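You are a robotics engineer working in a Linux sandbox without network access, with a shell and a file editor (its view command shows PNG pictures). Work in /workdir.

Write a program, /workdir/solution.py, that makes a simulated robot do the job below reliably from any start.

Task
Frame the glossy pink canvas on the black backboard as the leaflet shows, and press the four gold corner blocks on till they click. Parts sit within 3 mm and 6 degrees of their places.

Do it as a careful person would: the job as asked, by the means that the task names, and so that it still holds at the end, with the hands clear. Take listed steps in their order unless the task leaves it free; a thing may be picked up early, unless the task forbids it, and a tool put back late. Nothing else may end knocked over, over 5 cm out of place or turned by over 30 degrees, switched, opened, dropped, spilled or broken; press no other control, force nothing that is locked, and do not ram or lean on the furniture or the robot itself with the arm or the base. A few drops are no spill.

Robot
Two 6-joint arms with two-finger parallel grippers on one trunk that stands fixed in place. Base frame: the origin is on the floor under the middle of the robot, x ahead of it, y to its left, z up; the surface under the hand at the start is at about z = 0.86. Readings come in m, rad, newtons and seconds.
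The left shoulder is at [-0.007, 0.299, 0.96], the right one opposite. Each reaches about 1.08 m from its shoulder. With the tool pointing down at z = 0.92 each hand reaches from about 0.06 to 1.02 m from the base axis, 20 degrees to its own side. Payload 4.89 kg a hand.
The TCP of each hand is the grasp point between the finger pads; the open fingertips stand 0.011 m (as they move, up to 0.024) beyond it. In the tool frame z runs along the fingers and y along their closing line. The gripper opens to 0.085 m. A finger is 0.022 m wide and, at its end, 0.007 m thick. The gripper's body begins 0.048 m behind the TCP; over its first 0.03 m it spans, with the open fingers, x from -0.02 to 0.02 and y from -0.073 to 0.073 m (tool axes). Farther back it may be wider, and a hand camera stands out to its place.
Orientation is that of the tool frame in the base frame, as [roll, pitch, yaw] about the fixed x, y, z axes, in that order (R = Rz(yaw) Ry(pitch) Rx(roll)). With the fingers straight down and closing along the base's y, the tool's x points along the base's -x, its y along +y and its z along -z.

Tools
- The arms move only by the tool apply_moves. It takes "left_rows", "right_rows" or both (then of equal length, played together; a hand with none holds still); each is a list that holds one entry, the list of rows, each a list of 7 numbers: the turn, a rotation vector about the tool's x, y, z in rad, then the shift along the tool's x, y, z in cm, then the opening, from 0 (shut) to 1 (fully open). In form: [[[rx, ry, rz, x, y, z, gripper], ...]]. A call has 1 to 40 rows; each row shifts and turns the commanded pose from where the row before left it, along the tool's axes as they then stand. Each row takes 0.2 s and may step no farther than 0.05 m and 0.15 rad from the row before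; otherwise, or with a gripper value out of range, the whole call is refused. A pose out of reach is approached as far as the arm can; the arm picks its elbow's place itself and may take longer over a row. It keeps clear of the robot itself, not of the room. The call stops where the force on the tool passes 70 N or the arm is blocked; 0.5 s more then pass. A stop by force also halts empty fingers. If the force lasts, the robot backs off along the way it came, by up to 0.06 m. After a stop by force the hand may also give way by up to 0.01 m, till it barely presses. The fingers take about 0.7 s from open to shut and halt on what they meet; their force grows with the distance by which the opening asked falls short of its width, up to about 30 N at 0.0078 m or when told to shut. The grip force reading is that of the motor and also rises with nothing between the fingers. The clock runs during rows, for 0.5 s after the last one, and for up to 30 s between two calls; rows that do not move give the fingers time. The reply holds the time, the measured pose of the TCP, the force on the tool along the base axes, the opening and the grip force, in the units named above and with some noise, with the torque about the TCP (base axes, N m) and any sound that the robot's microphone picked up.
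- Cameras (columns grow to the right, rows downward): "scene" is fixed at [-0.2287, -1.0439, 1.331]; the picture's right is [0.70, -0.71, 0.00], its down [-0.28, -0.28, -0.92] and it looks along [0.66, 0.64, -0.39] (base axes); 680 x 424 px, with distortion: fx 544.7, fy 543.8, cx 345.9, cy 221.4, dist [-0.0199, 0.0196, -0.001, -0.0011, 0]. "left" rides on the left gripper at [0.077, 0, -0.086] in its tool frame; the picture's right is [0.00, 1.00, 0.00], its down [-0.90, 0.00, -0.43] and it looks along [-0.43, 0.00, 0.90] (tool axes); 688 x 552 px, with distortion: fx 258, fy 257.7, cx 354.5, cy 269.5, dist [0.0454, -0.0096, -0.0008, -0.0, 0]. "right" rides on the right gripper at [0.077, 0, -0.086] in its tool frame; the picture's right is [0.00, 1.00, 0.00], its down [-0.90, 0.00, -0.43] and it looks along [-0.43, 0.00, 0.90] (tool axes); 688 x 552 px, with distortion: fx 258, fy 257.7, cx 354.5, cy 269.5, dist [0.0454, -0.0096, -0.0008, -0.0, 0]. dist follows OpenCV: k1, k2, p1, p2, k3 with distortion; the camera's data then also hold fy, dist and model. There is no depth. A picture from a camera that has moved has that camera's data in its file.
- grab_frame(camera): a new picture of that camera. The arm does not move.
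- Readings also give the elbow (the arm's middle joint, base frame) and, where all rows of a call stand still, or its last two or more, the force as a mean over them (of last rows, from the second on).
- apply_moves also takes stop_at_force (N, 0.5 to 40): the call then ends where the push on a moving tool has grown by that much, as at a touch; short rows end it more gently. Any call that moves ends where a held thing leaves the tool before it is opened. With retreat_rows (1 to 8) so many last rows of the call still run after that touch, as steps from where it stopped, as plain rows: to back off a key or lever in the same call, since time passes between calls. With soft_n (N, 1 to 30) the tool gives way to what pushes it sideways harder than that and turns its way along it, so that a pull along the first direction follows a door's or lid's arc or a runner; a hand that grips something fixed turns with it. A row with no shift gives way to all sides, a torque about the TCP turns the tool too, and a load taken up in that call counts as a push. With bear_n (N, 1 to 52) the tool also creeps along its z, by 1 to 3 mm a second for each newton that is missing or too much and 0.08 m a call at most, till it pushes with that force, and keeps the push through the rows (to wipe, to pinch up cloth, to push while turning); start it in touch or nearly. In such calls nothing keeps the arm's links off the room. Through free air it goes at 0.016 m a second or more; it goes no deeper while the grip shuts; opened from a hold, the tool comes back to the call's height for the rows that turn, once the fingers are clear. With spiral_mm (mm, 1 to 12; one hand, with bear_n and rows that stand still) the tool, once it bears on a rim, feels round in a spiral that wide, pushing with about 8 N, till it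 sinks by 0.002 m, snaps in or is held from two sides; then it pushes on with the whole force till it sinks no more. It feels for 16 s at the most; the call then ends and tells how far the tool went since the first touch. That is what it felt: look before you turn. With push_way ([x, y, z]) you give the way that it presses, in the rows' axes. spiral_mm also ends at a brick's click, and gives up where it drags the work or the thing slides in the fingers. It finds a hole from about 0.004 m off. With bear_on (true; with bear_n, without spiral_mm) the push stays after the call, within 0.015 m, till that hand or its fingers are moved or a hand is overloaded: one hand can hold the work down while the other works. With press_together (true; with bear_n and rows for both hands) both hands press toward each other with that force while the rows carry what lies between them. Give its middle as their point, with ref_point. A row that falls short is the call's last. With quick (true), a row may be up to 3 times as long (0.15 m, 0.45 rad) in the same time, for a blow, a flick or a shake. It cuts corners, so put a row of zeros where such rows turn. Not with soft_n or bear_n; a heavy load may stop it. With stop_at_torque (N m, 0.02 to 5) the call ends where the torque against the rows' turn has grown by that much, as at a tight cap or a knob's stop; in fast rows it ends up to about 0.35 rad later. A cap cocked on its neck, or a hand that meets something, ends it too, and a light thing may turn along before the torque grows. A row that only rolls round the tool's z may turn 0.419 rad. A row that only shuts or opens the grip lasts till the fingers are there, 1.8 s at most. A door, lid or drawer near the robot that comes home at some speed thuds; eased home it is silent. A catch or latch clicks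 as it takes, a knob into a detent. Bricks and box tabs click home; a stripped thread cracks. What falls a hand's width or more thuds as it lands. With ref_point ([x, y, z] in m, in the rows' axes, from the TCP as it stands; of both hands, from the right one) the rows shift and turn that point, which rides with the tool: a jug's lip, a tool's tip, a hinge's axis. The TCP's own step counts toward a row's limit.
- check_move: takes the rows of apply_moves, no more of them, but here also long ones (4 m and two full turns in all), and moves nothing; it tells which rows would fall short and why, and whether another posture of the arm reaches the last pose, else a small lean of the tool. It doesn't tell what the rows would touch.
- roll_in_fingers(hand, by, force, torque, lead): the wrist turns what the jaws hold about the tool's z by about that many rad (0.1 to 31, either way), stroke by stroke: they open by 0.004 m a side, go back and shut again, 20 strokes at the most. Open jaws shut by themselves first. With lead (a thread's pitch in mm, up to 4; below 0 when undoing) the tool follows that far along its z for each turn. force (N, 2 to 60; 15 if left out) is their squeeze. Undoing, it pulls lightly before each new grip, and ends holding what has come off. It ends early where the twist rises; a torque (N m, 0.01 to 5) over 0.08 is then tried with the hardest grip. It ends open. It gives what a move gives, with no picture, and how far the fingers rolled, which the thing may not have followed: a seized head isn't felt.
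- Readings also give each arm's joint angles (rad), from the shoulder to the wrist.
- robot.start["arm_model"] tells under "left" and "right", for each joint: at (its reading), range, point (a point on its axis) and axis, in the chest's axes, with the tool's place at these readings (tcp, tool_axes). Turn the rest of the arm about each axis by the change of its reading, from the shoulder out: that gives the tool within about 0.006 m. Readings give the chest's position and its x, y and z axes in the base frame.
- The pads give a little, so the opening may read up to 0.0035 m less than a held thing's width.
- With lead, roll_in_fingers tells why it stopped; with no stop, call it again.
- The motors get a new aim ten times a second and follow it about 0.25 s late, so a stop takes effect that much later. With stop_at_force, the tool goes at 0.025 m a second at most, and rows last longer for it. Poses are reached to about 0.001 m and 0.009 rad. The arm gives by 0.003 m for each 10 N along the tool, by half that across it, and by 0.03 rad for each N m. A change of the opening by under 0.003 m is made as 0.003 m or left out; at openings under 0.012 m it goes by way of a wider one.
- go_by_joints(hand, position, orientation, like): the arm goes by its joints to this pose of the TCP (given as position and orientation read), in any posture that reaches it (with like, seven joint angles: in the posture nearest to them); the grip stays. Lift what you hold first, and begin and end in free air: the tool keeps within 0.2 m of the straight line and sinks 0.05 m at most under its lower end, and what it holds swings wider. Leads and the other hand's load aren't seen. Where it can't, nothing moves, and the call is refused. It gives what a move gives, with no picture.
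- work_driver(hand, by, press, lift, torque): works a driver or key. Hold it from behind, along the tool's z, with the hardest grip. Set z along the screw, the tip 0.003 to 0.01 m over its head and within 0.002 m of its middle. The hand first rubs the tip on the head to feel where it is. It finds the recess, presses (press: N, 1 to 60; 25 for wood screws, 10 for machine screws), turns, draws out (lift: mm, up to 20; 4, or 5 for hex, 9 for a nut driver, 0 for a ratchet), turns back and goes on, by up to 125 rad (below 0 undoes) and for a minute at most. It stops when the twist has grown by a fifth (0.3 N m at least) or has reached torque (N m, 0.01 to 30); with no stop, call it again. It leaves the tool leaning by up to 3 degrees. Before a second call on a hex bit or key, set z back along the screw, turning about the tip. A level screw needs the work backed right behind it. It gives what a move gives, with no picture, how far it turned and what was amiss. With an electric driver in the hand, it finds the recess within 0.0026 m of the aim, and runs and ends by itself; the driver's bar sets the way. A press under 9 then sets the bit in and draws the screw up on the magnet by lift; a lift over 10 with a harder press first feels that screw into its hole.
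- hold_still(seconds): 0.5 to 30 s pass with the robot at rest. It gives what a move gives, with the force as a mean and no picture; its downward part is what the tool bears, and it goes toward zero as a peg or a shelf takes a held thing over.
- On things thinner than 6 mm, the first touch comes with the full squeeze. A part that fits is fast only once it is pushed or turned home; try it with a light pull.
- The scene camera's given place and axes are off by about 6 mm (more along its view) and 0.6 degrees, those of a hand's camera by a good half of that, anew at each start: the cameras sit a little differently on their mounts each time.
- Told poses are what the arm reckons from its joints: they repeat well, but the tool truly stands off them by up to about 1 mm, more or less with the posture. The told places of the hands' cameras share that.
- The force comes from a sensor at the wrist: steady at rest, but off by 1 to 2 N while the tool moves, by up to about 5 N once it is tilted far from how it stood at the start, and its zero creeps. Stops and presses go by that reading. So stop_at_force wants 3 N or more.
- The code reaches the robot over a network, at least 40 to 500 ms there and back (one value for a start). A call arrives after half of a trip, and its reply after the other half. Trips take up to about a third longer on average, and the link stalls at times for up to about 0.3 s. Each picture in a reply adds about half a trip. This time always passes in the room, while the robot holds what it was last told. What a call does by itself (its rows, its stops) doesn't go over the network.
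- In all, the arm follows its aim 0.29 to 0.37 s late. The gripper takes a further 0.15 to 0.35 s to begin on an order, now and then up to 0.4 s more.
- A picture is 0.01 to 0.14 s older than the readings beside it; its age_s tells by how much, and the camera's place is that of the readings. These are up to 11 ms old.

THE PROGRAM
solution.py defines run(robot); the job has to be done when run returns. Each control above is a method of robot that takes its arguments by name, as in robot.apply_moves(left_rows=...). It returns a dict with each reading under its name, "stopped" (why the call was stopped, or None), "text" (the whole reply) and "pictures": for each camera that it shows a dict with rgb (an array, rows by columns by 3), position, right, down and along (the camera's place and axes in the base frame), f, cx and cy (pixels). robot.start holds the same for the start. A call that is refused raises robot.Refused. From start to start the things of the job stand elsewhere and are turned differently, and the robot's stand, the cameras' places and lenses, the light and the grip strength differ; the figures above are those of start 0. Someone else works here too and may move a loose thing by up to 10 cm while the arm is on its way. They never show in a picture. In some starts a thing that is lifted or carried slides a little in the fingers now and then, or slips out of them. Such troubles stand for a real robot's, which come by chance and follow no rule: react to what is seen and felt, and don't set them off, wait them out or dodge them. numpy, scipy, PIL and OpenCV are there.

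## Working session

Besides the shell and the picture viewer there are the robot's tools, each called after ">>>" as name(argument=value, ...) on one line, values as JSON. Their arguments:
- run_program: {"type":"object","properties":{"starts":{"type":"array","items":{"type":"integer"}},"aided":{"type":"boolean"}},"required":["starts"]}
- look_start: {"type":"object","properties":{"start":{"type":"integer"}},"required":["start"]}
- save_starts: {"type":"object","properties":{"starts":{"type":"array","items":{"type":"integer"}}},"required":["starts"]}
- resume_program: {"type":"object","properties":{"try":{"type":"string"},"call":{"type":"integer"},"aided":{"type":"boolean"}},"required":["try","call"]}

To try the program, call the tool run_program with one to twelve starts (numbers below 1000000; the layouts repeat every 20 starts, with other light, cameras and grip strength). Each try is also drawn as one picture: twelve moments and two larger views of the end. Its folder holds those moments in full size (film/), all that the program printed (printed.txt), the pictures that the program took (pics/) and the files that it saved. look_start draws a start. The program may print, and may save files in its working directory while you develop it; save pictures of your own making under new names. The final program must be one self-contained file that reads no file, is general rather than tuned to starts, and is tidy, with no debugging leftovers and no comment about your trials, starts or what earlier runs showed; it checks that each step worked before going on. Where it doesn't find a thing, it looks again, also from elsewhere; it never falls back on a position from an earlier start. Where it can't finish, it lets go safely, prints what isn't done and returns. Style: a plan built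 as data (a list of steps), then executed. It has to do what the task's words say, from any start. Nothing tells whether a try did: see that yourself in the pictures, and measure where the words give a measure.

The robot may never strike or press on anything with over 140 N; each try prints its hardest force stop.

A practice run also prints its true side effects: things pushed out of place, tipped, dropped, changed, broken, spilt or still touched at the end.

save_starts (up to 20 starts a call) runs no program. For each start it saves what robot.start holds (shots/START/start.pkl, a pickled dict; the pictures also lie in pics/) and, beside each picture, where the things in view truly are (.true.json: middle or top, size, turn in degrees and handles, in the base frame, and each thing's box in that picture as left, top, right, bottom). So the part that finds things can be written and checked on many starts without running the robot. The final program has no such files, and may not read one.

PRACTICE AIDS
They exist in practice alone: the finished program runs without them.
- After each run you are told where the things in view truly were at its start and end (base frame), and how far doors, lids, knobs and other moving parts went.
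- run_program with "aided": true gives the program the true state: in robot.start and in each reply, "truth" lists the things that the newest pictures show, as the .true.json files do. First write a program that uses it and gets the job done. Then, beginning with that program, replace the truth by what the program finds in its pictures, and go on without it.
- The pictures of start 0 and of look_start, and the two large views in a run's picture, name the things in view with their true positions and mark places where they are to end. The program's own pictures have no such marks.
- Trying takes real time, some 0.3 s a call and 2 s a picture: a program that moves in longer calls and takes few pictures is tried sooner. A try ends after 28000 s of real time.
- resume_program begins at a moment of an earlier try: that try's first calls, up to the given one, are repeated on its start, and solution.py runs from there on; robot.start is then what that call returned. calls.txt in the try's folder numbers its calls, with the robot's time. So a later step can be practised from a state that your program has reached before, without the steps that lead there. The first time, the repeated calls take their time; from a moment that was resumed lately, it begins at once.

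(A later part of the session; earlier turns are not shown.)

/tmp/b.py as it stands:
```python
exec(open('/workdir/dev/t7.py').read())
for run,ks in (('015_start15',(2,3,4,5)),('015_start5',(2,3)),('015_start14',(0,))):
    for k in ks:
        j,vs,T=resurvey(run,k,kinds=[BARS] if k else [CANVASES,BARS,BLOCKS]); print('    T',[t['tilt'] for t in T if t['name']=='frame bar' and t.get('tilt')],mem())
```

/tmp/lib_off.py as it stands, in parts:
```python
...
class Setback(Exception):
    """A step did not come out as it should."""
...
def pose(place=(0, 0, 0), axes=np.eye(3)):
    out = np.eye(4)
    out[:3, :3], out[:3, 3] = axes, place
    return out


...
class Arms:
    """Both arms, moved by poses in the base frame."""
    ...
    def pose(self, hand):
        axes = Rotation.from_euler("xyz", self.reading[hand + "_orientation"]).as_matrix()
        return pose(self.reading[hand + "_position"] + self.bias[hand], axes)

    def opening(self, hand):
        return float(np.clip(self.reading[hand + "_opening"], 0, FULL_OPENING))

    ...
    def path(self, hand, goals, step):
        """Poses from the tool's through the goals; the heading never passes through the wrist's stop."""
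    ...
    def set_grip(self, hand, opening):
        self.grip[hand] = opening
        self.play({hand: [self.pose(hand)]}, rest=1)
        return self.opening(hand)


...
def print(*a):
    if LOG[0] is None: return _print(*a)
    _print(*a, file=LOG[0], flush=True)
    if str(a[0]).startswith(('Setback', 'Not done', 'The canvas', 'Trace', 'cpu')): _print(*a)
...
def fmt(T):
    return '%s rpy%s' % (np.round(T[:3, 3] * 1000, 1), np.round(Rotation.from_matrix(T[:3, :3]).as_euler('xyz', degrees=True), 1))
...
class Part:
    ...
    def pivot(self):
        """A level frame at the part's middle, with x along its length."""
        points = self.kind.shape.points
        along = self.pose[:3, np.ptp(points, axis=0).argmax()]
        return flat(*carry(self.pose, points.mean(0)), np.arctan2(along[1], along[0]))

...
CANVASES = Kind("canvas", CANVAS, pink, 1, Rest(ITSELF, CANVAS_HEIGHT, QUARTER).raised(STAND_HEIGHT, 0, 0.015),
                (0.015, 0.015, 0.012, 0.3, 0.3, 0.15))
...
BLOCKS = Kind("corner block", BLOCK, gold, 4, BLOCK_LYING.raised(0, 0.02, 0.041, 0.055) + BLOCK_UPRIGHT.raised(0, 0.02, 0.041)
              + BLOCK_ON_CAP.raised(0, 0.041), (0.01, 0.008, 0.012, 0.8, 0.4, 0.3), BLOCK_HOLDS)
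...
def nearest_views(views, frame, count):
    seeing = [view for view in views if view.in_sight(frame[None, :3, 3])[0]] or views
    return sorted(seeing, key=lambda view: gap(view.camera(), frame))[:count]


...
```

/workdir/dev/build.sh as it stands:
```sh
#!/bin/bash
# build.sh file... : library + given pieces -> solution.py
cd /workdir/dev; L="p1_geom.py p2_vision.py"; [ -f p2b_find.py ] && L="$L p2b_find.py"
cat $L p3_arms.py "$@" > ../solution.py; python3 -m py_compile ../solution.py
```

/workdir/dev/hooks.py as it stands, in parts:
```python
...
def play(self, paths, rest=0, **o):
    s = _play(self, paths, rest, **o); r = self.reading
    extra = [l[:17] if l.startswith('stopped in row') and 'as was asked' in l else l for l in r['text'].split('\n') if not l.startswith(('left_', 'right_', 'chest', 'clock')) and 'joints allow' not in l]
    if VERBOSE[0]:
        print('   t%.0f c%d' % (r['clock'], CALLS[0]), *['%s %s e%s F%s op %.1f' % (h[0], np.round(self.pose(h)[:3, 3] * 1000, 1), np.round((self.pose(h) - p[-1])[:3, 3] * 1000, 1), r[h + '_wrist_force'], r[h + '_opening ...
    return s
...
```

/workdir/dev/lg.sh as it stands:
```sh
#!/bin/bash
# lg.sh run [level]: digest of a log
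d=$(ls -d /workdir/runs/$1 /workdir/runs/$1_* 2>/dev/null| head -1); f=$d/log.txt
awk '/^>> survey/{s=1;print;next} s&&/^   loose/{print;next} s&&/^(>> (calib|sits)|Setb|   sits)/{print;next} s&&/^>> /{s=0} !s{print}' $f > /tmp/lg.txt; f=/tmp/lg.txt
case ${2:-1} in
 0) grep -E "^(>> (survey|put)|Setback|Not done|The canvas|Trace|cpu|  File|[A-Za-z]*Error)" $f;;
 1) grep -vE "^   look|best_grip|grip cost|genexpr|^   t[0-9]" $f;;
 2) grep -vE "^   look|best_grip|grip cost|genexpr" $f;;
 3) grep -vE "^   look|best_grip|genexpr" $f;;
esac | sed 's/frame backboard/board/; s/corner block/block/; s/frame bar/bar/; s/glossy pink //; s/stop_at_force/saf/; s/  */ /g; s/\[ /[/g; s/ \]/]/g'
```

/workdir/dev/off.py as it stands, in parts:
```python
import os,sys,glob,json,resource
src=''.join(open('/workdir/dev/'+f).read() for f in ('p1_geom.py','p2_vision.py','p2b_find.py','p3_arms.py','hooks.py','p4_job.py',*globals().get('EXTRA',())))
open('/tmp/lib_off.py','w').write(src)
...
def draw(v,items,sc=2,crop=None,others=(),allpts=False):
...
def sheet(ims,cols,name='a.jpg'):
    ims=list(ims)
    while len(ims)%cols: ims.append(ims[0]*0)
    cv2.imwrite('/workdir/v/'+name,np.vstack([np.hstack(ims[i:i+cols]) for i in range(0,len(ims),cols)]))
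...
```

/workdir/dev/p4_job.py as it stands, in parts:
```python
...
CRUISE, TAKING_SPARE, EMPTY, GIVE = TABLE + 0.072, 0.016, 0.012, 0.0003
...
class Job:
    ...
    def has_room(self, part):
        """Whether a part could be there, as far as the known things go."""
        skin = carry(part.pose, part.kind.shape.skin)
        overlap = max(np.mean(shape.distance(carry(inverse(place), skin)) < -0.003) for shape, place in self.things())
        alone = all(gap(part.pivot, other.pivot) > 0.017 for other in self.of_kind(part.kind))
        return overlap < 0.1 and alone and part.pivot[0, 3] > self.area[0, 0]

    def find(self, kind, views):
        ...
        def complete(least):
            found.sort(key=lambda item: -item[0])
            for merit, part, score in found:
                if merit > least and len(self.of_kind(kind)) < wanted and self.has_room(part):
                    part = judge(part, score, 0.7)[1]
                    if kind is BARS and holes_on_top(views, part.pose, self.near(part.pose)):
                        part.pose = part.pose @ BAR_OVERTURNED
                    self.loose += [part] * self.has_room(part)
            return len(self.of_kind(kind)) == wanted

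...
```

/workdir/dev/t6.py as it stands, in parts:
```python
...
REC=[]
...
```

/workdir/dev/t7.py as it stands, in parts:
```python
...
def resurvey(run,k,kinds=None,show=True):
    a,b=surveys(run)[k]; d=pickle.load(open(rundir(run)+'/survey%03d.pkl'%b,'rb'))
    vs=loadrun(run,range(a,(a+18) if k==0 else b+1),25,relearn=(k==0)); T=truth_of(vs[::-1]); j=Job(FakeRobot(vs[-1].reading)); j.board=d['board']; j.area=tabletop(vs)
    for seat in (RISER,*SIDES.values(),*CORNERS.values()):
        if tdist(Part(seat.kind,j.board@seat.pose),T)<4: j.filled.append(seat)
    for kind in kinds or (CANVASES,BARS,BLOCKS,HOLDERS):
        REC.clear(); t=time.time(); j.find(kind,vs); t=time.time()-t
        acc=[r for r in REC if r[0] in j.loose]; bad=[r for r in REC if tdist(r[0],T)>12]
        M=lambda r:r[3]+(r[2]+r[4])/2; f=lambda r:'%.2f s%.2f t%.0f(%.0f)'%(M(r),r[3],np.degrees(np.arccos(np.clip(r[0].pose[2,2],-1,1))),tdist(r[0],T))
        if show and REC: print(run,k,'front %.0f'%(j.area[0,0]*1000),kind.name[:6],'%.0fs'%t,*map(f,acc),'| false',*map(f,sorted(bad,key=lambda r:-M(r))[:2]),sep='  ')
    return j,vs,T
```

```bash
cd /workdir/dev; python - <<'EOF'
s=open('p4_job.py').read()
s=s.replace("                    self.loose += [part] * self.has_room(part)\n","                    if self.has_room(part):\n                        self.loose.append(part)\n")
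open('p4_job.py','w').write(s)
EOF
python -u /tmp/b.py
```

```text
Traceback (most recent call last):
  File "/tmp/b.py", line 4, in <module>
    j,vs,T=resurvey(run,k,kinds=[BARS] if k else [CANVASES,BARS,BLOCKS]); print('    T',[t['tilt'] for t in T if t['name']=='frame bar' and t.get('tilt')],mem())
           ~~~~~~~~^^^^^^^^^^^^^^^^^^^^^^^^^^^^^^^^^^^^^^^^^^^^^^^^^^^^^
  File "<string>", line 17, in resurvey
TypeError: print() got an unexpected keyword argument 'sep'
```

```bash
cd /workdir/dev; sed -i "s/,sep='  ')/)/" t7.py; python -u /tmp/b.py
```

```text
015_start15 2 front 282 bar 6s 1.74 s0.75 t0(1) 1.89 s0.83 t49(0) | false 1.61 s0.65 t0(21) 0.77 s0.43 t0(456)
    T [48] 377
015_start15 3 front 282 bar 6s 1.82 s0.80 t0(2) 1.81 s0.79 t57(1) | false 1.38 s0.42 t0(26) 0.76 s0.42 t0(456)
    T [56] 507
015_start15 4 front 282 bar 6s 1.89 s0.83 t0(2) 1.83 s0.80 t60(2) | false 1.38 s0.48 t0(25) 1.30 s0.44 t0(13)
    T [56] 507
015_start15 5 front 282 bar 5s 1.73 s0.75 t0(1) 1.74 s0.70 t103(3) | false 1.53 s0.60 t0(25) 0.77 s0.44 t0(456)
    T [56] 507
015_start5 2 front 380 bar 5s 1.58 s0.58 t1(2) | false 0.75 s0.15 t0(371) 0.65 s0.17 t0(466)
    T [4] 507
015_start5 3 front 380 bar 5s 1.71 s0.76 t40(2) | false 0.80 s0.20 t0(391) 0.65 s0.15 t0(501)
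    T [40] 507
015_start14 0 front 232 canvas 2s 2.01 s0.81 t0(1) | false 1.13 s0.32 t0(757) 1.10 s0.38 t0(193)
015_start14 0 front 232 bar 4s 1.91 s0.86 t0(0) 1.90 s0.85 t0(1) 1.76 s0.84 t0(1) 1.73 s0.77 t0(1) | false 1.28 s0.35 t0(373) 0.93 s0.22 t0(249)
015_start14 0 front 232 corner 47s 1.43 s0.53 t92(1) 1.40 s0.66 t83(1) 1.35 s0.60 t83(1) 1.17 s0.60 t83(2) | false 1.09 s0.53 t61(168) 1.03 s0.33 t70(652)
    T [] 541
```

```bash
cd /workdir/dev; cat > /tmp/b.py <<'EOF'
exec(open('/workdir/dev/t7.py').read())
j,vs,T=resurvey('015_start14',0,kinds=[CANVASES,BLOCKS],show=False)
ims=[]
for r in REC:
    if r[0] in j.loose:
        print(fmt(r[0].pose),np.round(r[2:],2))
        for v in nearest_views(vs,r[0].pivot,5): ims.append(draw(v,[],sc=3,crop=(r[0].pivot[:3,3],70,60)))
sheet(ims,5)
EOF
python -u /tmp/b.py
```

```text
[482.6 182.2 878.6] rpy[-179.4   87.8 -155.9] [1.08 0.53 0.73]
[316.  468.4 869.9] rpy[  8.1  83.2 -17.7] [0.88 0.66 0.6 ]
[496.7 -13.1 869.9] rpy[ 5.3 83.2 68.4] [1.01 0.6  0.49]
[358.6 289.7 869.9] rpy[ 4.4 82.8 74.7] [0.63 0.6  0.5 ]
```

View /workdir/v/a.jpg

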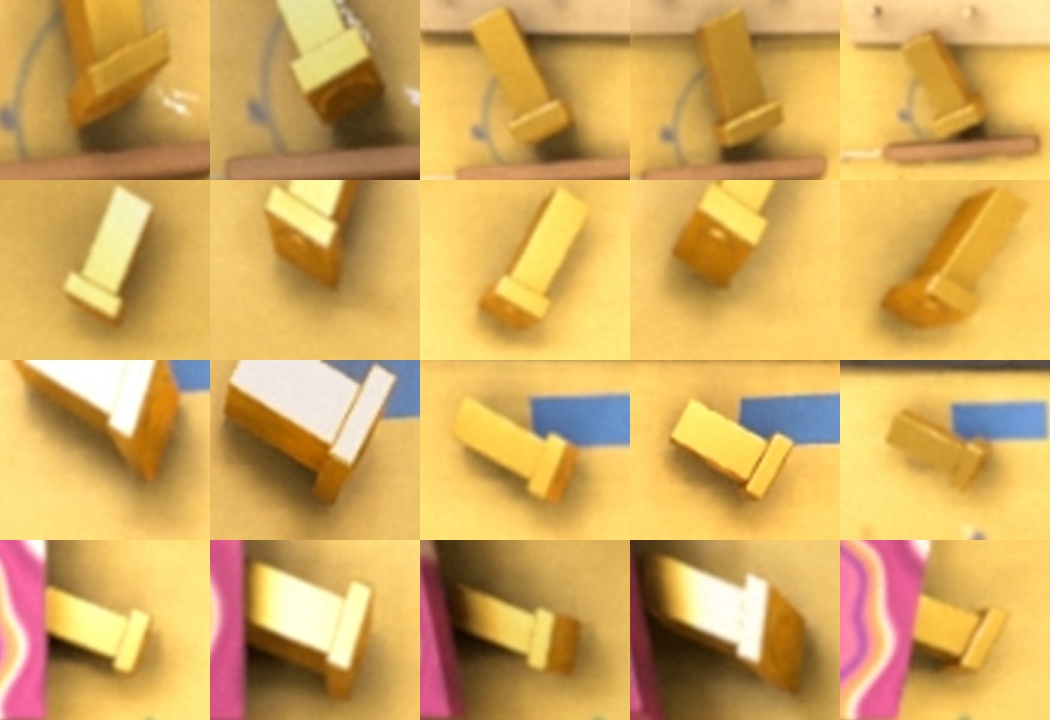

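```bash
cd /workdir/dev; cat > hooks3.py <<'EOF'


# ---- dev hooks 3: open the fingers in mid-carry to practise the recovery
JOBS, DROPS = [], []
DROP_P, DROP_MAX = 0.3, 5
_init, _move = Job.__init__, Arms.move
def init(self, robot):
    _init(self, robot); JOBS.append(self)
    self.rng = np.random.default_rng(int(robot.start['pictures']['left']['rgb'].sum()) % 100000)
def move(self, hand, *goals, step=0.04, **o):
    j = JOBS[0]; path = self.path(hand, goals, step)
    caller = sys._getframe(2).f_code.co_name
    if not o and list(j.held) == [hand] and self.opening(hand) > EMPTY and len(DROPS) < DROP_MAX and caller != 'put_down' and j.rng.random() < DROP_P * (1 if len(goals) > 2 else 0.25):
        self.play({hand: path[:j.rng.integers(2, len(path) + 1)]})
        self.set_grip(hand, self.opening(hand) + 0.006); self.play({hand: [self.pose(hand)]}, rest=2); self.set_grip(hand, 0)
        DROPS.append(1)
        raise Setback('TEST DROP at %s' % np.round(self.pose(hand)[:3, 3], 2))
    return _move(self, hand, *goals, step=step, **o)
Job.__init__, Arms.move = init, move
EOF
./build.sh hooks.py p4_job.py hooks2.py hooks3.py
```

```text
(no output)
```

>>> run_program(starts=[14,18,19,12], aided=true)

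```text
start 14: the program ran to its end; ended at 753 s after 491 calls; force stops 0; side effects: none; picture: runs/016_start14/film.png
truly, at the start (base frame, m): frame backboard middle [0.361, 0.012, 0.876], turned -91.0 degrees; glossy pink canvas middle [0.338, 0.215, 0.899], turned -90.0 degrees; frame bar middle [0.368, -0.148, 0.883], turned 1.0 degrees; frame bar middle [0.384, -0.195, 0.883], turned 6.0 degrees; frame bar middle [0.34, -0.25, 0.883], turned -5.0 degrees; frame bar middle [0.378, -0.296, 0.883], turned -5.0 degrees; corner block middle [0.367, 0.315, 0.873], turned -110.0 degrees; corner block middle [0.508, 0.193, 0.877], turned 23.0 degrees; corner block middle [0.34, 0.456, 0.873], turned 154.0 degrees; corner block middle [0.509, 0.012, 0.873], turned -117.0 degrees; alcohol spray bottle trigger middle [0.57, 0.491, 1.04], turned to -0.0 degrees (shut 0.0, open 20.0); stir stick middle [0.593, 0.347, 0.937], turned 82.0 degrees; stir stick middle [0.554, 0.376, 0.937], turned -157.0 degrees; stir stick middle [0.548, 0.327, 0.937], turned -35.0 degrees; alcohol spray bottle middle [0.56, 0.52, 0.972], turned 110.0 degrees; stick pot middle [0.565, 0.35, 0.895], turned 90.0 degrees
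truly, at the end (base frame, m): frame backboard middle [0.36, 0.011, 0.876], turned -91.0 degrees; glossy pink canvas middle [0.361, 0.011, 0.892], turned -91.0 degrees; frame bar middle [0.42, -0.004, 0.924], turned 117.0 degrees; frame bar middle [0.362, 0.102, 0.892], turned -2.0 degrees; frame bar middle [0.231, 0.016, 0.869], turned 91.0 degrees; frame bar middle [0.378, -0.296, 0.883], turned -5.0 degrees; corner block middle [0.367, 0.315, 0.873], turned -110.0 degrees; corner block middle [0.508, 0.193, 0.877], turned 23.0 degrees; corner block middle [0.34, 0.456, 0.873], turned 154.0 degrees; corner block middle [0.509, 0.012, 0.873], turned -117.0 degrees; alcohol spray bottle trigger middle [0.57, 0.491, 1.04], turned to -0.0 degrees (shut 0.0, open 20.0); framing leaflet middle [0.381, -0.565, 0.993], turned -103.0 degrees; stir stick middle [0.554, 0.376, 0.937], turned -157.0 degrees; stir stick middle [0.548, 0.327, 0.937], turned -35.0 degrees; alcohol spray bottle middle [0.56, 0.52, 0.972], turned 110.0 degrees; stir stick middle [0.593, 0.347, 0.937], turned 82.0 degrees
truly, parts that move: alcohol spray bottle trigger turns from 0 (shut) to 20 (open) degrees: -0 at the start, -0 to -0 on the way, -0 at the end; brush case lid turns from 0 (shut) to 105 (open) degrees: -0 at the start, -0 to -0 on the way, -0 at the end; heat gun switch slides from 0 (shut) to 12 (open) mm: 0 at the start, 0 to 0 on the way, 0 at the end
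Setback while trying to set the near bar: TEST DROP at [0.26 0.02 0.99].
Setback while trying to set the near bar: TEST DROP at [ 0.42 -0.01  1.04].
Setback while trying to find the parts: the backboard is not where it was.
Setback while trying to find the parts: the backboard is not where it was.
Setback while trying to find the parts: the backboard is not where it was.
Setback while trying to find the parts: the backboard is not where it was.
Setback while trying to find the parts: the backboard is not where it was.
Setback while trying to find the parts: the backboard is not where it was.
Not done: find the parts; lay the canvas on the riser; set the left bar; set the far bar; set the near bar; set the right bar; set the near right block; press the near right block; set the far right block; press the far right block; set the far left block; press the far left block; set the near left block; press the near left block; check the frame
cpu 214 calls 491 looks 203

start 18: the program ran to its end; ended at 946 s after 588 calls; force stops 0; side effects: none; picture: runs/016_start18/film.png
truly, at the start (base frame, m): frame backboard middle [0.38, 0.007, 0.876], turned -94.0 degrees; glossy pink canvas middle [0.352, 0.222, 0.899], turned -89.0 degrees; frame bar middle [0.414, -0.148, 0.883], turned -8.0 degrees; frame bar middle [0.355, -0.195, 0.883], turned 0.0 degrees; frame bar middle [0.36, -0.249, 0.883], turned 6.0 degrees; frame bar middle [0.371, -0.301, 0.883], turned 0.0 degrees; corner block middle [0.483, 0.269, 0.881], turned -95.0 degrees; corner block middle [0.611, 0.123, 0.873], turned -133.0 degrees; corner block middle [0.345, 0.403, 0.873], turned 94.0 degrees; corner block middle [0.421, 0.419, 0.873], turned 99.0 degrees; alcohol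 spray bottle trigger middle [0.57, 0.491, 1.04], turned to -0.0 degrees (shut 0.0, open 20.0); stir stick middle [0.554, 0.376, 0.937], turned -157.0 degrees; stir stick middle [0.548, 0.327, 0.937], turned -35.0 degrees; stir stick middle [0.593, 0.347, 0.937], turned 82.0 degrees; alcohol spray bottle middle [0.56, 0.52, 0.972], turned 110.0 degrees; stick pot middle [0.565, 0.35, 0.895], turned 90.0 degrees
truly, at the end (base frame, m): frame backboard middle [0.381, 0.009, 0.876], turned -93.0 degrees; glossy pink canvas middle [0.382, 0.009, 0.892], turned -93.0 degrees; frame bar middle [0.407, -0.159, 0.869], turned -8.0 degrees; frame bar middle [0.516, 0.006, 0.869], turned 90.0 degrees; frame bar middle [0.386, 0.1, 0.892], turned -3.0 degrees; frame bar middle [0.371, -0.301, 0.883], turned 0.0 degrees; corner block middle [0.483, 0.269, 0.881], turned -95.0 degrees; corner block middle [0.611, 0.123, 0.873], turned -133.0 degrees; corner block middle [0.345, 0.403, 0.873], turned 94.0 degrees; corner block middle [0.421, 0.419, 0.873], turned 99.0 degrees; framing leaflet middle [0.392, -0.549, 0.993], turned -99.0 degrees; stir stick middle [0.548, 0.327, 0.937], turned -35.0 degrees; stick pot middle [0.565, 0.35, 0.895], turned 90.0 degrees; painting block middle [0.352, 0.222, 0.875], turned -89.0 degrees; corner block holder middle [0.467, 0.24, 0.87], turned -90.0 degrees; brush case lid middle [0.636, -0.347, 0.898], turned to -0.0 degrees (shut 0.0, open 105.0)
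truly, parts that move: alcohol spray bottle trigger turns from 0 (shut) to 20 (open) degrees: -0 at the start, -0 to -0 on the way, -0 at the end; brush case lid turns from 0 (shut) to 105 (open) degrees: -0 at the start, -0 to -0 on the way, -0 at the end; heat gun switch slides from 0 (shut) to 12 (open) mm: 0 at the start, 0 to 0 on the way, 0 at the end
Setback while trying to set the near bar: TEST DROP at [ 0.41 -0.14  0.99].
Setback while trying to set the near bar: TEST DROP at [ 0.41 -0.13  0.94].
Setback while trying to set the near bar: stopped in row 3 (right hand): the held thing left the tool; the commanded pose is now the measured one.
Setback while trying to set the near bar: TEST DROP at [0.47 0.04 0.99].
Setback while trying to find the parts: the backboard is not where it was.
Setback while trying to find the parts: the backboard is not where it was.
Setback while trying to find the parts: the backboard is not where it was.
Setback while trying to find the parts: the backboard is not where it was.
Setback while trying to find the parts: the backboard is not where it was.
Setback while trying to find the parts: the backboard is not where it was.
Not done: find the parts; lay the canvas on the riser; set the left bar; set the far bar; set the near bar; set the right bar; set the near right block; press the near right block; set the far right block; press the far right block; set the far left block; press the far left block; set the near left block; press the near left block; check the frame
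cpu 217 calls 588 looks 244

start 19: the program ran to its end; ended at 934 s after 521 calls; force stops 0; side effects: none; picture: runs/016_start19/film.png
truly, at the start (base frame, m): frame backboard middle [0.449, -0.045, 0.876], turned -91.0 degrees; glossy pink canvas middle [0.428, 0.154, 0.899], turned -88.0 degrees; frame bar middle [0.424, -0.204, 0.883], turned 5.0 degrees; frame bar middle [0.51, -0.252, 0.883], turned -2.0 degrees; frame bar middle [0.498, -0.291, 0.883], turned 3.0 degrees; frame bar middle [0.444, -0.342, 0.883], turned 8.0 degrees; corner block middle [0.398, 0.295, 0.873], turned 136.0 degrees; corner block middle [0.59, 0.025, 0.873], turned -112.0 degrees; corner block middle [0.624, -0.111, 0.873], turned 173.0 degrees; corner block middle [0.557, 0.324, 0.877], turned 121.0 degrees; stir stick middle [0.648, 0.277, 0.937], turned -35.0 degrees; stir stick middle [0.654, 0.326, 0.937], turned -157.0 degrees; stir stick middle [0.693, 0.297, 0.937], turned 82.0 degrees; alcohol spray bottle trigger middle [0.67, 0.441, 1.04], turned to -0.0 degrees (shut 0.0, open 20.0); corner block holder middle [0.58, 0.207, 0.87], turned -85.0 degrees; stick pot middle [0.665, 0.3, 0.895], turned 90.0 degrees
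truly, at the end (base frame, m): frame backboard middle [0.45, -0.045, 0.876], turned -91.0 degrees; glossy pink canvas middle [0.449, -0.045, 0.892], turned -91.0 degrees; frame bar middle [0.451, 0.046, 0.892], turned -1.0 degrees; frame bar middle [0.449, -0.136, 0.892], turned -1.0 degrees; frame bar middle [0.359, -0.043, 0.892], turned 89.0 degrees; frame bar middle [0.541, -0.046, 0.892], turned 90.0 degrees; corner block middle [0.357, -0.135, 0.898], turned 180.0 degrees; corner block middle [0.542, 0.045, 0.898], turned -1.0 degrees; corner block middle [0.36, 0.047, 0.898], turned 1.0 degrees; corner block middle [0.539, -0.137, 0.898], turned 89.0 degrees; framing leaflet middle [0.478, -0.633, 0.993], turned -104.0 degrees; alcohol spray bottle trigger middle [0.67, 0.441, 1.04], turned to -0.0 degrees (shut 0.0, open 20.0); alcohol spray bottle middle [0.66, 0.47, 0.972], turned 110.0 degrees; stir stick middle [0.654, 0.326, 0.937], turned -157.0 degrees; stir stick middle [0.648, 0.277, 0.937], turned -35.0 degrees; painting block middle [0.428, 0.154, 0.875], turned -88.0 degrees
truly, parts that move: alcohol spray bottle trigger turns from 0 (shut) to 20 (open) degrees: -0 at the start, -0 to -0 on the way, -0 at the end; brush case lid turns from 0 (shut) to 105 (open) degrees: -0 at the start, -0 to -0 on the way, -0 at the end; heat gun switch slides from 0 (shut) to 12 (open) mm: 0 at the start, 0 to 0 on the way, 0 at the end
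Setback while trying to set the near right block: TEST DROP at [0.39 0.31 0.97].
Setback while trying to set the far right block: TEST DROP at [0.54 0.34 0.97].
Setback while trying to set the far left block: TEST DROP at [0.57 0.02 0.97].
The canvas is framed and the four corner blocks have clicked.
cpu 230 calls 521 looks 178

start 12: the program ran to its end; ended at 1872 s after 896 calls; force stops 0; side effects: frame corner on the floor; pick was pushed out of place; picture: runs/016_start12/film.png
truly, at the start (base frame, m): frame backboard middle [0.477, -0.099, 0.876], turned -83.0 degrees; glossy pink canvas middle [0.391, 0.123, 0.899], turned -86.0 degrees; frame bar middle [0.442, -0.249, 0.883], turned -3.0 degrees; frame bar middle [0.438, -0.303, 0.883], turned -6.0 degrees; frame bar middle [0.422, -0.363, 0.883], turned 9.0 degrees; frame bar middle [0.481, -0.423, 0.883], turned -4.0 degrees; corner block middle [0.394, 0.254, 0.873], turned 178.0 degrees; corner block middle [0.51, 0.369, 0.873], turned 114.0 degrees; corner block middle [0.557, 0.156, 0.88], turned 172.0 degrees; corner block middle [0.643, -0.162, 0.873], turned -113.0 degrees; stir stick middle [0.648, 0.227, 0.937], turned -35.0 degrees; corner block holder middle [0.567, 0.14, 0.87], turned -90.0 degrees; stir stick middle [0.654, 0.276, 0.937], turned -157.0 degrees; stir stick middle [0.693, 0.247, 0.937], turned 82.0 degrees; dust pick middle [0.655, 0.08, 0.865], turned 94.0 degrees; stick pot middle [0.665, 0.25, 0.895], turned 90.0 degrees
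truly, at the end (base frame, m): frame backboard middle [0.583, 0.1, 0.876], turned -82.0 degrees; glossy pink canvas middle [0.584, 0.101, 0.892], turned -82.0 degrees; frame bar middle [0.493, 0.087, 0.892], turned -82.0 degrees; frame bar middle [0.673, 0.114, 0.892], turned -82.0 degrees; frame bar middle [0.57, 0.19, 0.892], turned 9.0 degrees; frame bar middle [0.596, 0.01, 0.892], turned 8.0 degrees; corner block middle [0.466, -0.417, 0.889], turned -93.0 degrees; corner block middle [0.686, 0.023, 0.898], turned -172.0 degrees; corner block middle [0.506, 0.206, 0.873], turned -179.0 degrees; alcohol spray bottle trigger middle [0.67, 0.391, 1.04], turned to -0.0 degrees (shut 0.0, open 20.0); framing leaflet middle [0.478, -0.683, 0.993], turned -104.0 degrees; alcohol spray bottle middle [0.66, 0.42, 0.972], turned 110.0 degrees; painting block middle [0.396, 0.194, 0.875], turned -58.0 degrees; stir stick middle [0.667, 0.314, 0.937], turned -156.0 degrees; stir stick middle [0.66, 0.264, 0.937], turned -35.0 degrees; stir stick middle [0.706, 0.283, 0.937], turned 80.0 degrees
truly, parts that move: alcohol spray bottle trigger turns from 0 (shut) to 20 (open) degrees: -0 at the start, -0 to -0 on the way, -0 at the end; brush case lid turns from 0 (shut) to 105 (open) degrees: -0 at the start, -0 to -0 on the way, -0 at the end; heat gun switch slides from 0 (shut) to 12 (open) mm: 0 at the start, 0 to 0 on the way, 0 at the end
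Setback while trying to set the far bar: TEST DROP at [ 0.44 -0.3   0.94].
Setback while trying to set the right bar: TEST DROP at [ 0.45 -0.19  1.  ].
Setback while trying to set the right bar: TEST DROP at [ 0.43 -0.2   1.  ].
Setback while trying to set the near right block: TEST DROP at [ 0.34 -0.21  1.  ].
Setback while trying to set the far left block: TEST DROP at [0.51 0.01 1.01].
Setback while trying to set the far left block: the backboard is not where it was.
Setback while trying to set the far left block: the right hand does not reach its place.
Setback while trying to set the far left block: something is in the way at the corner block.
Setback while trying to set the far left block: something is in the way at the corner block.
Setback while trying to set the far left block: something is in the way at the corner block.
Not done: set the far left block; press the far left block; set the near left block; press the near left block; check the frame
cpu 500 calls 896 looks 304
```

```bash
cd /workdir/dev; ./lg.sh 016_start12 2 | sed -n '/TEST DROP at \[0.51/,$p' | grep -vE "lay_canvas|set_part|free_hands|>> press" | cut -c1-220 | head -100
```

```text
Setback while trying to set the far left block: TEST DROP at [0.51 0.01 1.01].
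 t1244 c571 l [505.5 10.2 1055.4] e[0.2 0.2 -0.6] F[0.4, -0.2, -1.7] op 0.0
 t1249 c573 l [359.5 418.7 1180.1] e[-0.5 -1.3 0.1] F[0.3, -0.2, -0.9] op 0.0
>> survey t1249 call 573
>> sits [91. 91. 8.5] rpy[0. 0. 0.] t1316 call 613
 sits False
 loose block [470.1 45.3 870.2] rpy[9.5 83.6 86.5] err [-0.5 -0.1 0.3] T 77.0 84
 loose block [347.6 -205.1 869.5] rpy[-2.7 1.2 6.7] err [0. -1.7 -0.1] T 98.0 0
 loose holder [566.3 139.7 860.1] rpy[0. -0.1 90.] err [-0.7 -0.3 0.1] T -90.0 0
 loose painting block [390.6 123.4 860.2] rpy[-0.2 -0. 3.7] err [-0.4 0.4 0.2] T -86.0 0
>> pick [347.6 -205.1 869.5] rpy[-2.7 1.2 6.7] [91. 91. 8.5] rpy[0. 0. 0.] t1316 call 613
 t1353 c615 r [350. -197.2 1027.6] e[0. 0. -0.9] F[-0.6, 0.6, -0.4] op 45.2
 L located block [220] 0.94 n13 [346.8 -205.1 869.5] rpy[-2.7 1.3 7.2] moved 0.8 0.6 err [-0.7 -1.7 -0.] T 98.0 0
 t1356 c618 r [349.3 -199.9 978.7] e[0.7 -0.1 0.2] F[-0.9, 0.7, -0.2] op 45.2
 L located block [220, 221] 0.96 n24 [347.2 -205.1 869.3] rpy[-2.6 1.1 7.4] moved 0.4 0.2 err [-0.4 -1.7 -0.2] T 98.0 0
 t1358 c620 r [348.1 -200.4 968.4] e[-0.6 -0.1 0.] F[-0.1, 0.4, -0.6] op 45.2
 t1361 c621 r [349.3 -201.5 938.5] e[1.1 0.3 0.1] F[-0.4, 0.2, -0.3] op 45.2 saf
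 t1364 c622 r [349.3 -201.4 940.3] e[0. 0.1 1.8] F[-1.6, 1.2, 3.8] op 30.0
 t1366 c623 r [349.5 -200.4 978.4] e[-0.4 -0.9 -1.9] F[-0.5, 1.3, -8.2] op 30.4
 L regard block [222] 0.68 n56 [347.5 -204.6 908.7] rpy[-3.7 1.9 7.6] moved 1.3 0.9 err [1.2 1.3 0.1] T 98.0 8
>> insert right [91. 91. 8.5] rpy[0. 0. 0.] t1366 call 624
 t1372 c626 r [507.5 8.7 1007.6] e[0.2 -0.4 1.2] F[-1.9, -1.6, -7.3] op 30.8
 L regard block [223] 0.90 n22 [512.4 -19.7 936.1] rpy[-28.4 -0.5 7.9] moved 29.8 28.7 err [4.4 -9.3 -2.9] T 98.0 16
 F sight_board board [223] 0.15 n375 [423.5 -100.2 861.] rpy[0.3 0.1 8.] err [-158.5 -196.3 -35.] T -82.0 16
 L sight_board board [223] 0.16 n354 [423.3 -99.9 860.8] rpy[0.4 0.1 7.9] moved 0.5 0.2 err [-158.7 -196. -35.2] T -82.0 16
Setback while trying to set the far left block: the backboard is not where it was.
>> put_down right t1372 call 627
 t1380 c629 r [465.3 160.5 1008.5] e[-0.4 0.5 -0.5] F[-0.4, 0.3, -0.3] op 30.4 heard: pop
 t1385 c630 r [465.8 160.4 960.2] e[0.1 0.4 27.2] F[-0.6, 0.3, 0.7] op 30.4 saf stopped in row 20
 t1392 c632 r [463.4 -399.8 1012.4] e[-2.3 0.2 3.4] F[0.0, 0.6, -1.8] op 30.4
 t1399 c633 r [466.3 -400.5 933.] e[0.6 -0.5 -0.] F[-0.1, 0.0, -1.8] op 30.0 saf
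 t1401 c634 r [466.3 -400.5 933.] e[0. 0. 0.] F[-0.1, 0.1, -1.3] op 46.1
 t1403 c635 r [468. -376.7 976.8] e[-0.1 0.1 -0.2] F[0.2, 0.3, -1.7] op 46.1
 t1411 c639 r [360. -420. 1179.4] e[-0. -0. -0.6] F[-1.1, -0.1, -0.6] op 46.1
>> survey t1411 call 639
>> sits [91. 91. 8.5] rpy[0. 0. 0.] t1480 call 678
 sits False
 loose block [531.1 205.1 870.9] rpy[44.7 79.8 -134.] err [-2.1 -1.3 1.5] T -180.0 84
 loose block [466.4 -417.8 860.2] rpy[0.6 -0.6 -4.5] err [0. -1. -0.3] T -93.0 0
 loose holder [669.3 235.7 860.2] rpy[0.1 -0. 167.] err [-0.6 -0.3 0.2] T -13.0 0
 loose painting block [395. 193.3 860.2] rpy[-0.1 0.1 32.1] err [-1. -0.7 0.2] T -58.0 0
>> pick [531.1 205.1 870.9] rpy[44.7 79.8 -134.] [91. 91. 8.5] rpy[0. 0. 0.] t1480 call 678
Setback while trying to set the far left block: the right hand does not reach its place.
 t1528 c709 r [571.5 71.4 1095.6] e[0. -0.7 -0.4] F[-1.0, 0.5, -0.1] op 26.7
 t1533 c711 r [359.6 -419.9 1179.3] e[-0.4 0.1 -0.7] F[-0.5, 0.5, -0.3] op 26.7
>> survey t1533 call 711
 loose block [531.9 205.7 871.] rpy[9.9 85. -169.5] err [-1.5 -0.6 0.5] T -180.0 84
 loose block [466.3 -418.1 860.9] rpy[-0.6 -0.7 -4.3] err [-0. -0.8 0.4] T -93.0 0
 loose holder [669.6 235.6 860.1] rpy[0.1 0. 167.1] 
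 loose painting block [395.5 193.2 860.6] rpy[-0.3 -0.4 32.1] 
>> pick [531.9 205.7 871.] rpy[9.9 85. -169.5] [91. 91. 8.5] rpy[0. 0. 0.] t1576 call 739
 t1624 c759 r [467.1 239.8 974.6] e[0.2 -0.4 0.] F[-0.1, -0.9, -1.3] op 26.7
 L located block [263] 0.83 n125 [532.7 206.5 871.8] rpy[10.8 84.8 -168.7] moved 1.3 0.2 err [-0.7 0.2 1.4] T -180.0 84
 t1630 c762 r [482.5 226.4 929.9] e[-0.3 0.6 -0.4] F[-0.5, -0.6, -1.0] op 26.7
 L located block [263, 264] 0.78 n249 [532.9 206.3 871.] rpy[8.8 84.4 -170.3] moved 0.9 0.6 err [-0.4 -0.1 0.7] T -180.0 84
 t1632 c764 r [486.2 222.2 921.1] e[0.2 -0.2 0.5] F[-0.1, -0.6, -0.7] op 26.7
 t1635 c765 r [490.7 218.7 911.2] e[-4.2 5.5 17.7] F[0.0, -0.6, 0.6] op 26.7 saf stopped in row 7 
Setback while trying to set the far left block: something is in the way at the block.
 t1637 c766 r [474.7 234.4 955.9] e[-1.3 0.4 -0.6] F[0.0, -1.1, -1.2] op 26.7
 t1650 c776 r [358.1 -418. 1182.4] e[-1.9 2. 2.4] F[-1.0, 0.1, -0.8] op 26.7
>> survey t1650 call 776
 loose block [532.1 205.2 871.5] rpy[16.2 83.5 -163.1] err [-1.2 -1.1 1.6] T -180.0 84
 loose block [464.8 -417.3 860.8] rpy[-0.2 0.7 -3.6] err [-0.9 -0.2 0.3] T -93.0 0
 loose holder [669.5 235.5 860.2] rpy[-0. -0.1 166.9] 
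 loose painting block [395.7 193.3 860.7] rpy[-0.1 -0.7 32.1] 
>> pick [532.1 205.2 871.5] rpy[16.2 83.5 -163.1] [91. 91. 8.5] rpy[0. 0. 0.] t1691 call 804
 t1736 c824 r [468.3 240.8 974.6] e[-1.1 -0.5 -1.3] F[-0.1, -0.4, -1.0] op 26.7
 L located block [283] 0.80 n139 [533.8 205.9 869.3] rpy[-14.1 84.9 166.8] moved 2.9 3.3 err [0.5 -0.6 -1.3] T -180.0 84
 t1742 c827 r [484. 222.6 930.4] e[0.2 -0.1 0.3] F[-0.1, -0.4, -0.9] op 26.7
 L located block [283, 284] 0.77 n274 [534. 206. 869.6] rpy[-14.3 84.8 166.5] moved 1.4 0.1 err [0.6 -0.5 -0.8] T -180.0 84
 t1745 c829 r [486.4 220.5 921.1] e[-0.5 0.4 0.1] F[0.0, 0.2, -0.5] op 26.7
 t1747 c830 r [490.5 217.6 911.7] e[-5.3 5.6 18.2] F[0.1, 0.0, 0.4] op 26.7 saf stopped in row 7 
Setback while trying to set the far left block: something is in the way at the block.
 t1749 c831 r [475. 230.5 957.5] e[-0.6 -0.8 0.1] F[-0.2, -0.8, -0.8] op 26.7
 t1757 c836 r [364. -420.3 1178.9] e[4. -0.3 -1.1] F[-0.2, 0.2, -0.2] op 26.7
>> survey t1757 call 836
 loose block [532.5 205.4 871.9] rpy[-0.5 86.4 -179.9] err [-1.9 -0.9 0.7] T -179.0 84
 loose block [466.3 -417.7 861.5] rpy[-0.5 -0.3 -4.3] err [0.2 -0.4 1.] T -93.0 0
 loose holder [669.4 235.6 860.1] rpy[0. -0.1 166.9] 
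 loose painting block [394.5 193.1 860.6] rpy[-0.4 0.3 32.1] 
>> pick [532.5 205.4 871.9] rpy[-0.5 86.4 -179.9] [91. 91. 8.5] rpy[0. 0. 0.] t1802 call 864
 t1848 c881 r [460.7 238.3 971.7] e[-4.4 -0. -2.7] F[0.4, -0.4, -0.8] op 26.7
 L located block [303] 0.85 n126 [534.1 206.2 871.8] rpy[6.1 85.1 -172.8] moved 1.7 1.5 err [-0.3 -0.3 1.2] T -179.0 84
 t1853 c884 r [483.7 224.6 930.8] e[-0.1 -0.1 0.6] F[0.3, -0.7, -1.3] op 26.7
 L located block [303, 304] 0.82 n259 [534.1 206.2 871.7] rpy[9. 84.6 -170.] moved 0.1 0.6 err [-0.3 -0.3 1.4] T -179.0 84
 t1856 c886 r [486.8 221.6 921.4] e[-0. -0.1 0.1] F[-0.2, -0.3, -0.7] op 26.7
 t1858 c887 r [490.6 218.1 911.1] e[-5.3 5.3 17.] F[-0.3, -0.1, 1.0] op 26.7 saf stopped in row 7 
Setback while trying to set the far left block: something is in the way at the block.
 t1860 c888 r [474.8 233.1 955.9] e[-0.7 0. -0.5] F[0.3, -0.2, -1.6] op 26.7
 t1872 c896 r [363.6 -421.2 1179.8] e[3.6 -1.2 -0.2] F[-0.6, 0.5, -0.9] op 26.7
Not done: set the far left block; press the far left block; set the near left block; press the near left block; check the frame
cpu 500 calls 896 looks 304
```

View /workdir/runs/016_start12/film.png

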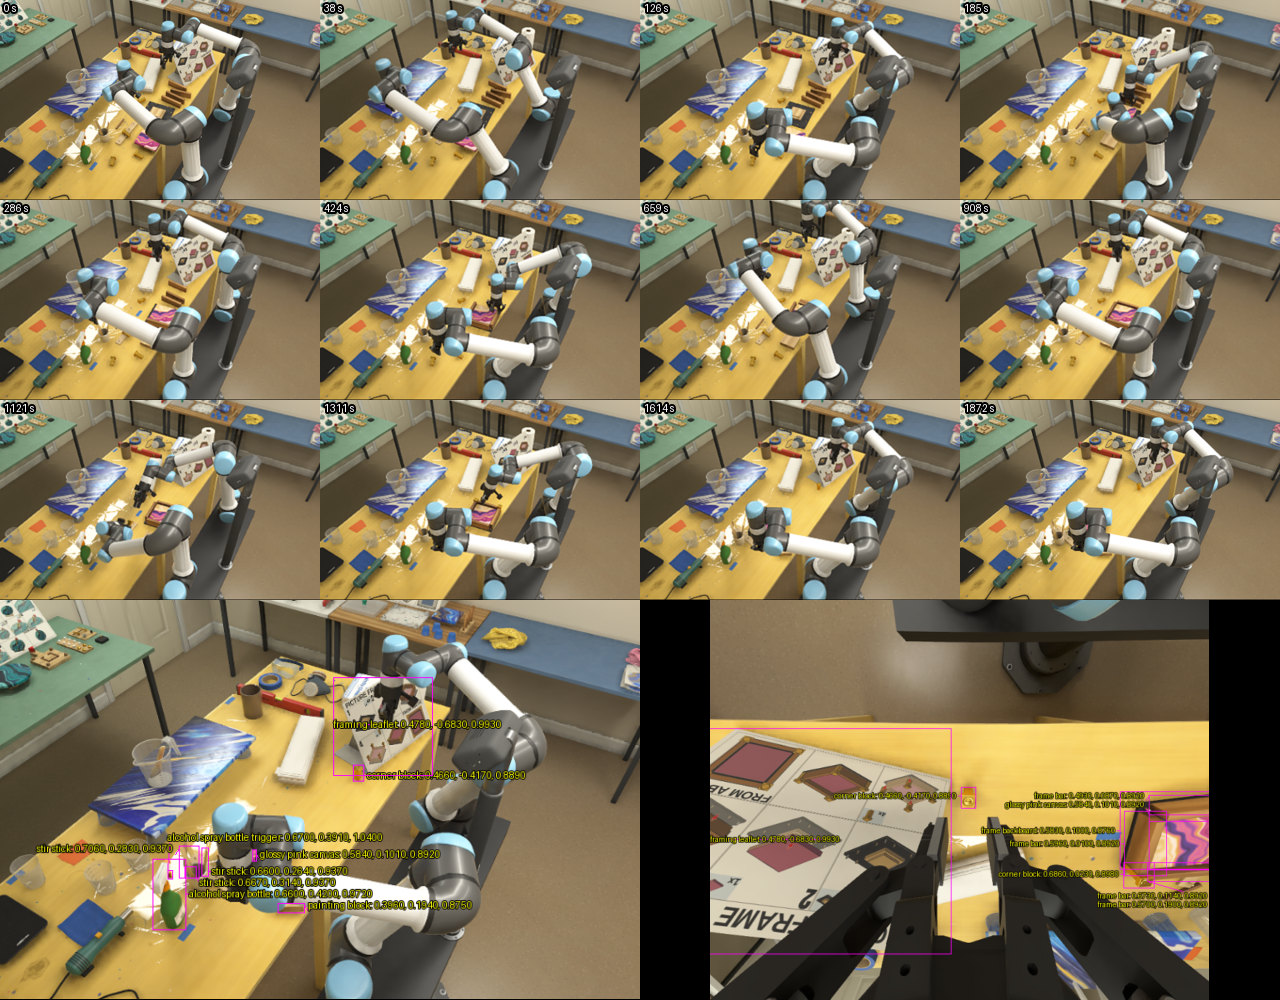

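```bash
cd /workdir/dev; ./lg.sh 016_start12 2 | grep -B8 "TEST DROP at \[0.34" | cut -c1-200; for r in 016_start12 016_start14 016_start18; do echo $r; grep -E "genexpr> frame back|^>> survey" /workdir/runs/$r/log.txt | sed 's/frame backboard//; s/  */ /g; s/\[[0-9, ]*\]//; s/rpy\[.* \([-0-9.]*\) *\] err/yaw \1 err/' | cut -c1-110 | tail -$([ $r = 016_start12 ] && echo 36 || echo 12) | head -20; done
```

```text
 t865 c391 l [420.2 274.5 968.5] e[0. 0. 0.] F[0.1, 0.4, -0.2] op 42.4
 t868 c392 l [419.7 323.3 1018.4] e[-0.6 -0.7 0.4] F[0.5, 0.4, -0.3] op 42.4
 t873 c394 l [360.2 419.9 1179.9] e[0.2 -0.1 -0.1] F[0.8, -0.1, -1.3] op 42.4
>> insert right [-91. -91. 8.5] rpy[0. 0. 0.] t873 call 394
 t879 c396 r [340.4 -206.7 1004.] e[-2.8 0.5 -1.9] F[-0.4, 0.4, -0.8] op 30.0
 t881 c397 r [340.6 -206.7 1004.] e[0.2 0. 0.] F[-0.5, 0.5, -0.1] op 35.6 heard: thud
 t882 c398 r [340.6 -206.7 1004.] e[0. 0. 0.] F[-0.5, 0.5, -0.3] op 35.6
 t884 c399 r [340.6 -206.7 1004.] e[0. 0. 0.] F[-0.4, 0.6, -0.3] op 0.0
Setback while trying to set the near right block: TEST DROP at [0.34 -0.21 1.].
016_start12
>> survey t269 call 117
 F <genexpr>  0.85 n1805 [424.9 -99.9 860.3] yaw 8. err [-1.1 0.1 0.3] T -82.0 0
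 F <genexpr>  0.24 n1323 [ 797.2 -559.1 859.2] yaw 18.1 err [ 371.2 -459.1 -0.8] T -82.0 0
 F <genexpr>  0.17 n1410 [ 756.2 -572.3 859.7] yaw 18.4 err [ 330.3 -472.3 -0.3] T -82.0 0
>> survey t460 call 215
 F <genexpr>  0.74 n2458 [424.7 -99.5 860.1] yaw 7.9 err [-1.4 -0.6 0.1] T -82.0 0
 F <genexpr>  0.16 n2378 [ 755.5 -572.3 860.2] yaw 18.5 err [ 329.4 -473.2 0.2] T -82.0 0
 F <genexpr>  0.14 n2798 [ 689.6 -332.7 860.3] yaw 19.7 err [ 263.7 -233.7 0.3] T -82.0 0
>> survey t634 call 289
 F <genexpr>  0.77 n2282 [425.1 -99.7 860.2] yaw  err [-1. -0.7 0.2] T -82.0 0
 F <genexpr>  0.15 n2299 [ 755.2 -573. 859.8] yaw 18.5 err [ 329.2 -473.9 -0.2] T -82.0 0
 F <genexpr>  0.14 n2584 [ 687.4 -333.2 859.7] yaw  err [ 261.5 -234.3 -0.3] T -82.0 0
>> survey t890 call 402
 F <genexpr>  0.79 n3055 [425.1 -99.5 860.2] yaw 8.1 err [-1. -0.5 0.2] T -82.0 0
 F <genexpr>  0.19 n2190 [ 796.9 -558.1 860.2] yaw 18.7 err [ 371. -459.1 0.2] T -82.0 0
 F <genexpr>  0.13 n2317 [ 755.8 -572.6 859.9] yaw 18.8 err [ 329.9 -473.6 -0.1] T -82.0 0
>> survey t1249 call 573
 F <genexpr>  0.77 n2601 [424.9 -99.4 860. ] yaw 8.1 err [-1.2 -0.5 0. ] T -82.0 0
 F <genexpr>  0.15 n2400 [ 754.9 -572.8 859.8] yaw 18.5 err [ 329. -473.7 -0.2] T -82.0 0
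 F <genexpr>  0.13 n3066 [ 689.6 -332.7 860.6] yaw 18.5 err [ 263.6 -233.8 0.6] T -82.0 0
016_start14
>> survey t572 call 353
 F <genexpr>  0.60 n2208 [360.4 11.4 860.2] yaw -1.3 err [0.4 0.3 0.2] T -91.0 0
 F <genexpr>  0.45 n2021 [341. 11.9 860.4] yaw -1.3 err [-19. 0.8 0.4] T -91.0 0
 F <genexpr>  0.18 n2159 [ 654.7 -473.2 860. ] yaw 19.2 err [ 294.6 -484.2 -0. ] T -91.0 0
>> survey t632 call 399
 F <genexpr>  0.64 n1821 [360.3 11.3 860.3] yaw -1.4 err [0.4 0.2 0.3] T -91.0 0
 F <genexpr>  0.20 n2183 [ 655.7 -473. 859.2] yaw 18.5 err [ 295.7 -483.9 -0.8] T -91.0 0
 F <genexpr>  0.15 n2232 [ 696.7 -459.5 859.4] yaw 17.8 err [ 336.7 -470.5 -0.6] T -91.0 0
>> survey t695 call 445
 F <genexpr>  0.60 n1995 [360.5 11.4 860.8] yaw -1.4 err [0.5 0.3 0.8] T -91.0 0
 F <genexpr>  0.45 n1980 [332.5 12.1 860.8] yaw -1.2 err [-27.4 1. 0.8] T -91.0 0
 F <genexpr>  0.15 n2011 [ 652.3 -474.8 859.8] yaw 21.2 err [ 292.2 -485.8 -0.2] T -91.0 0
016_start18
>> survey t759 call 447
 F <genexpr>  0.65 n2196 [381.9 9.4 861.3] yaw -3.3 err [0.9 0.4 1.3] T -93.0 0
 F <genexpr>  0.47 n1975 [353.1 11.1 861.6] yaw -3.2 err [-27.9 2.1 1.6] T -93.0 0
 F <genexpr>  0.16 n2039 [ 650.7 -474.5 860.2] yaw 20.2 err [ 269.6 -483.5 0.2] T -93.0 0
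>> survey t824 call 494
 F <genexpr>  0.64 n1981 [381.8 9.2 860.7] yaw -3.1 err [0.8 0.2 0.7] T -93.0 0
 F <genexpr>  0.16 n2156 [ 650.2 -474.7 859.4] yaw 20.1 err [ 269.1 -483.7 -0.6] T -93.0 0
 F <genexpr>  0.17 n2013 [ 695.7 -458. 860.9] yaw 17.9 err [ 314.9 -467. 0.9] T -93.0 0
>> survey t885 call 541
 F <genexpr>  0.69 n2026 [381.8 9.3 861.1] yaw -3.2 err [0.8 0.2 1.1] T -93.0 0
 F <genexpr>  0.46 n1893 [363.7 10.3 861.2] yaw -3.3 err [-17.3 1.2 1.2] T -93.0 0
 F <genexpr>  0.20 n2155 [ 654.7 -472.1 859.9] yaw  err [ 273.7 -481.1 -0.1] T -93.0 0
```

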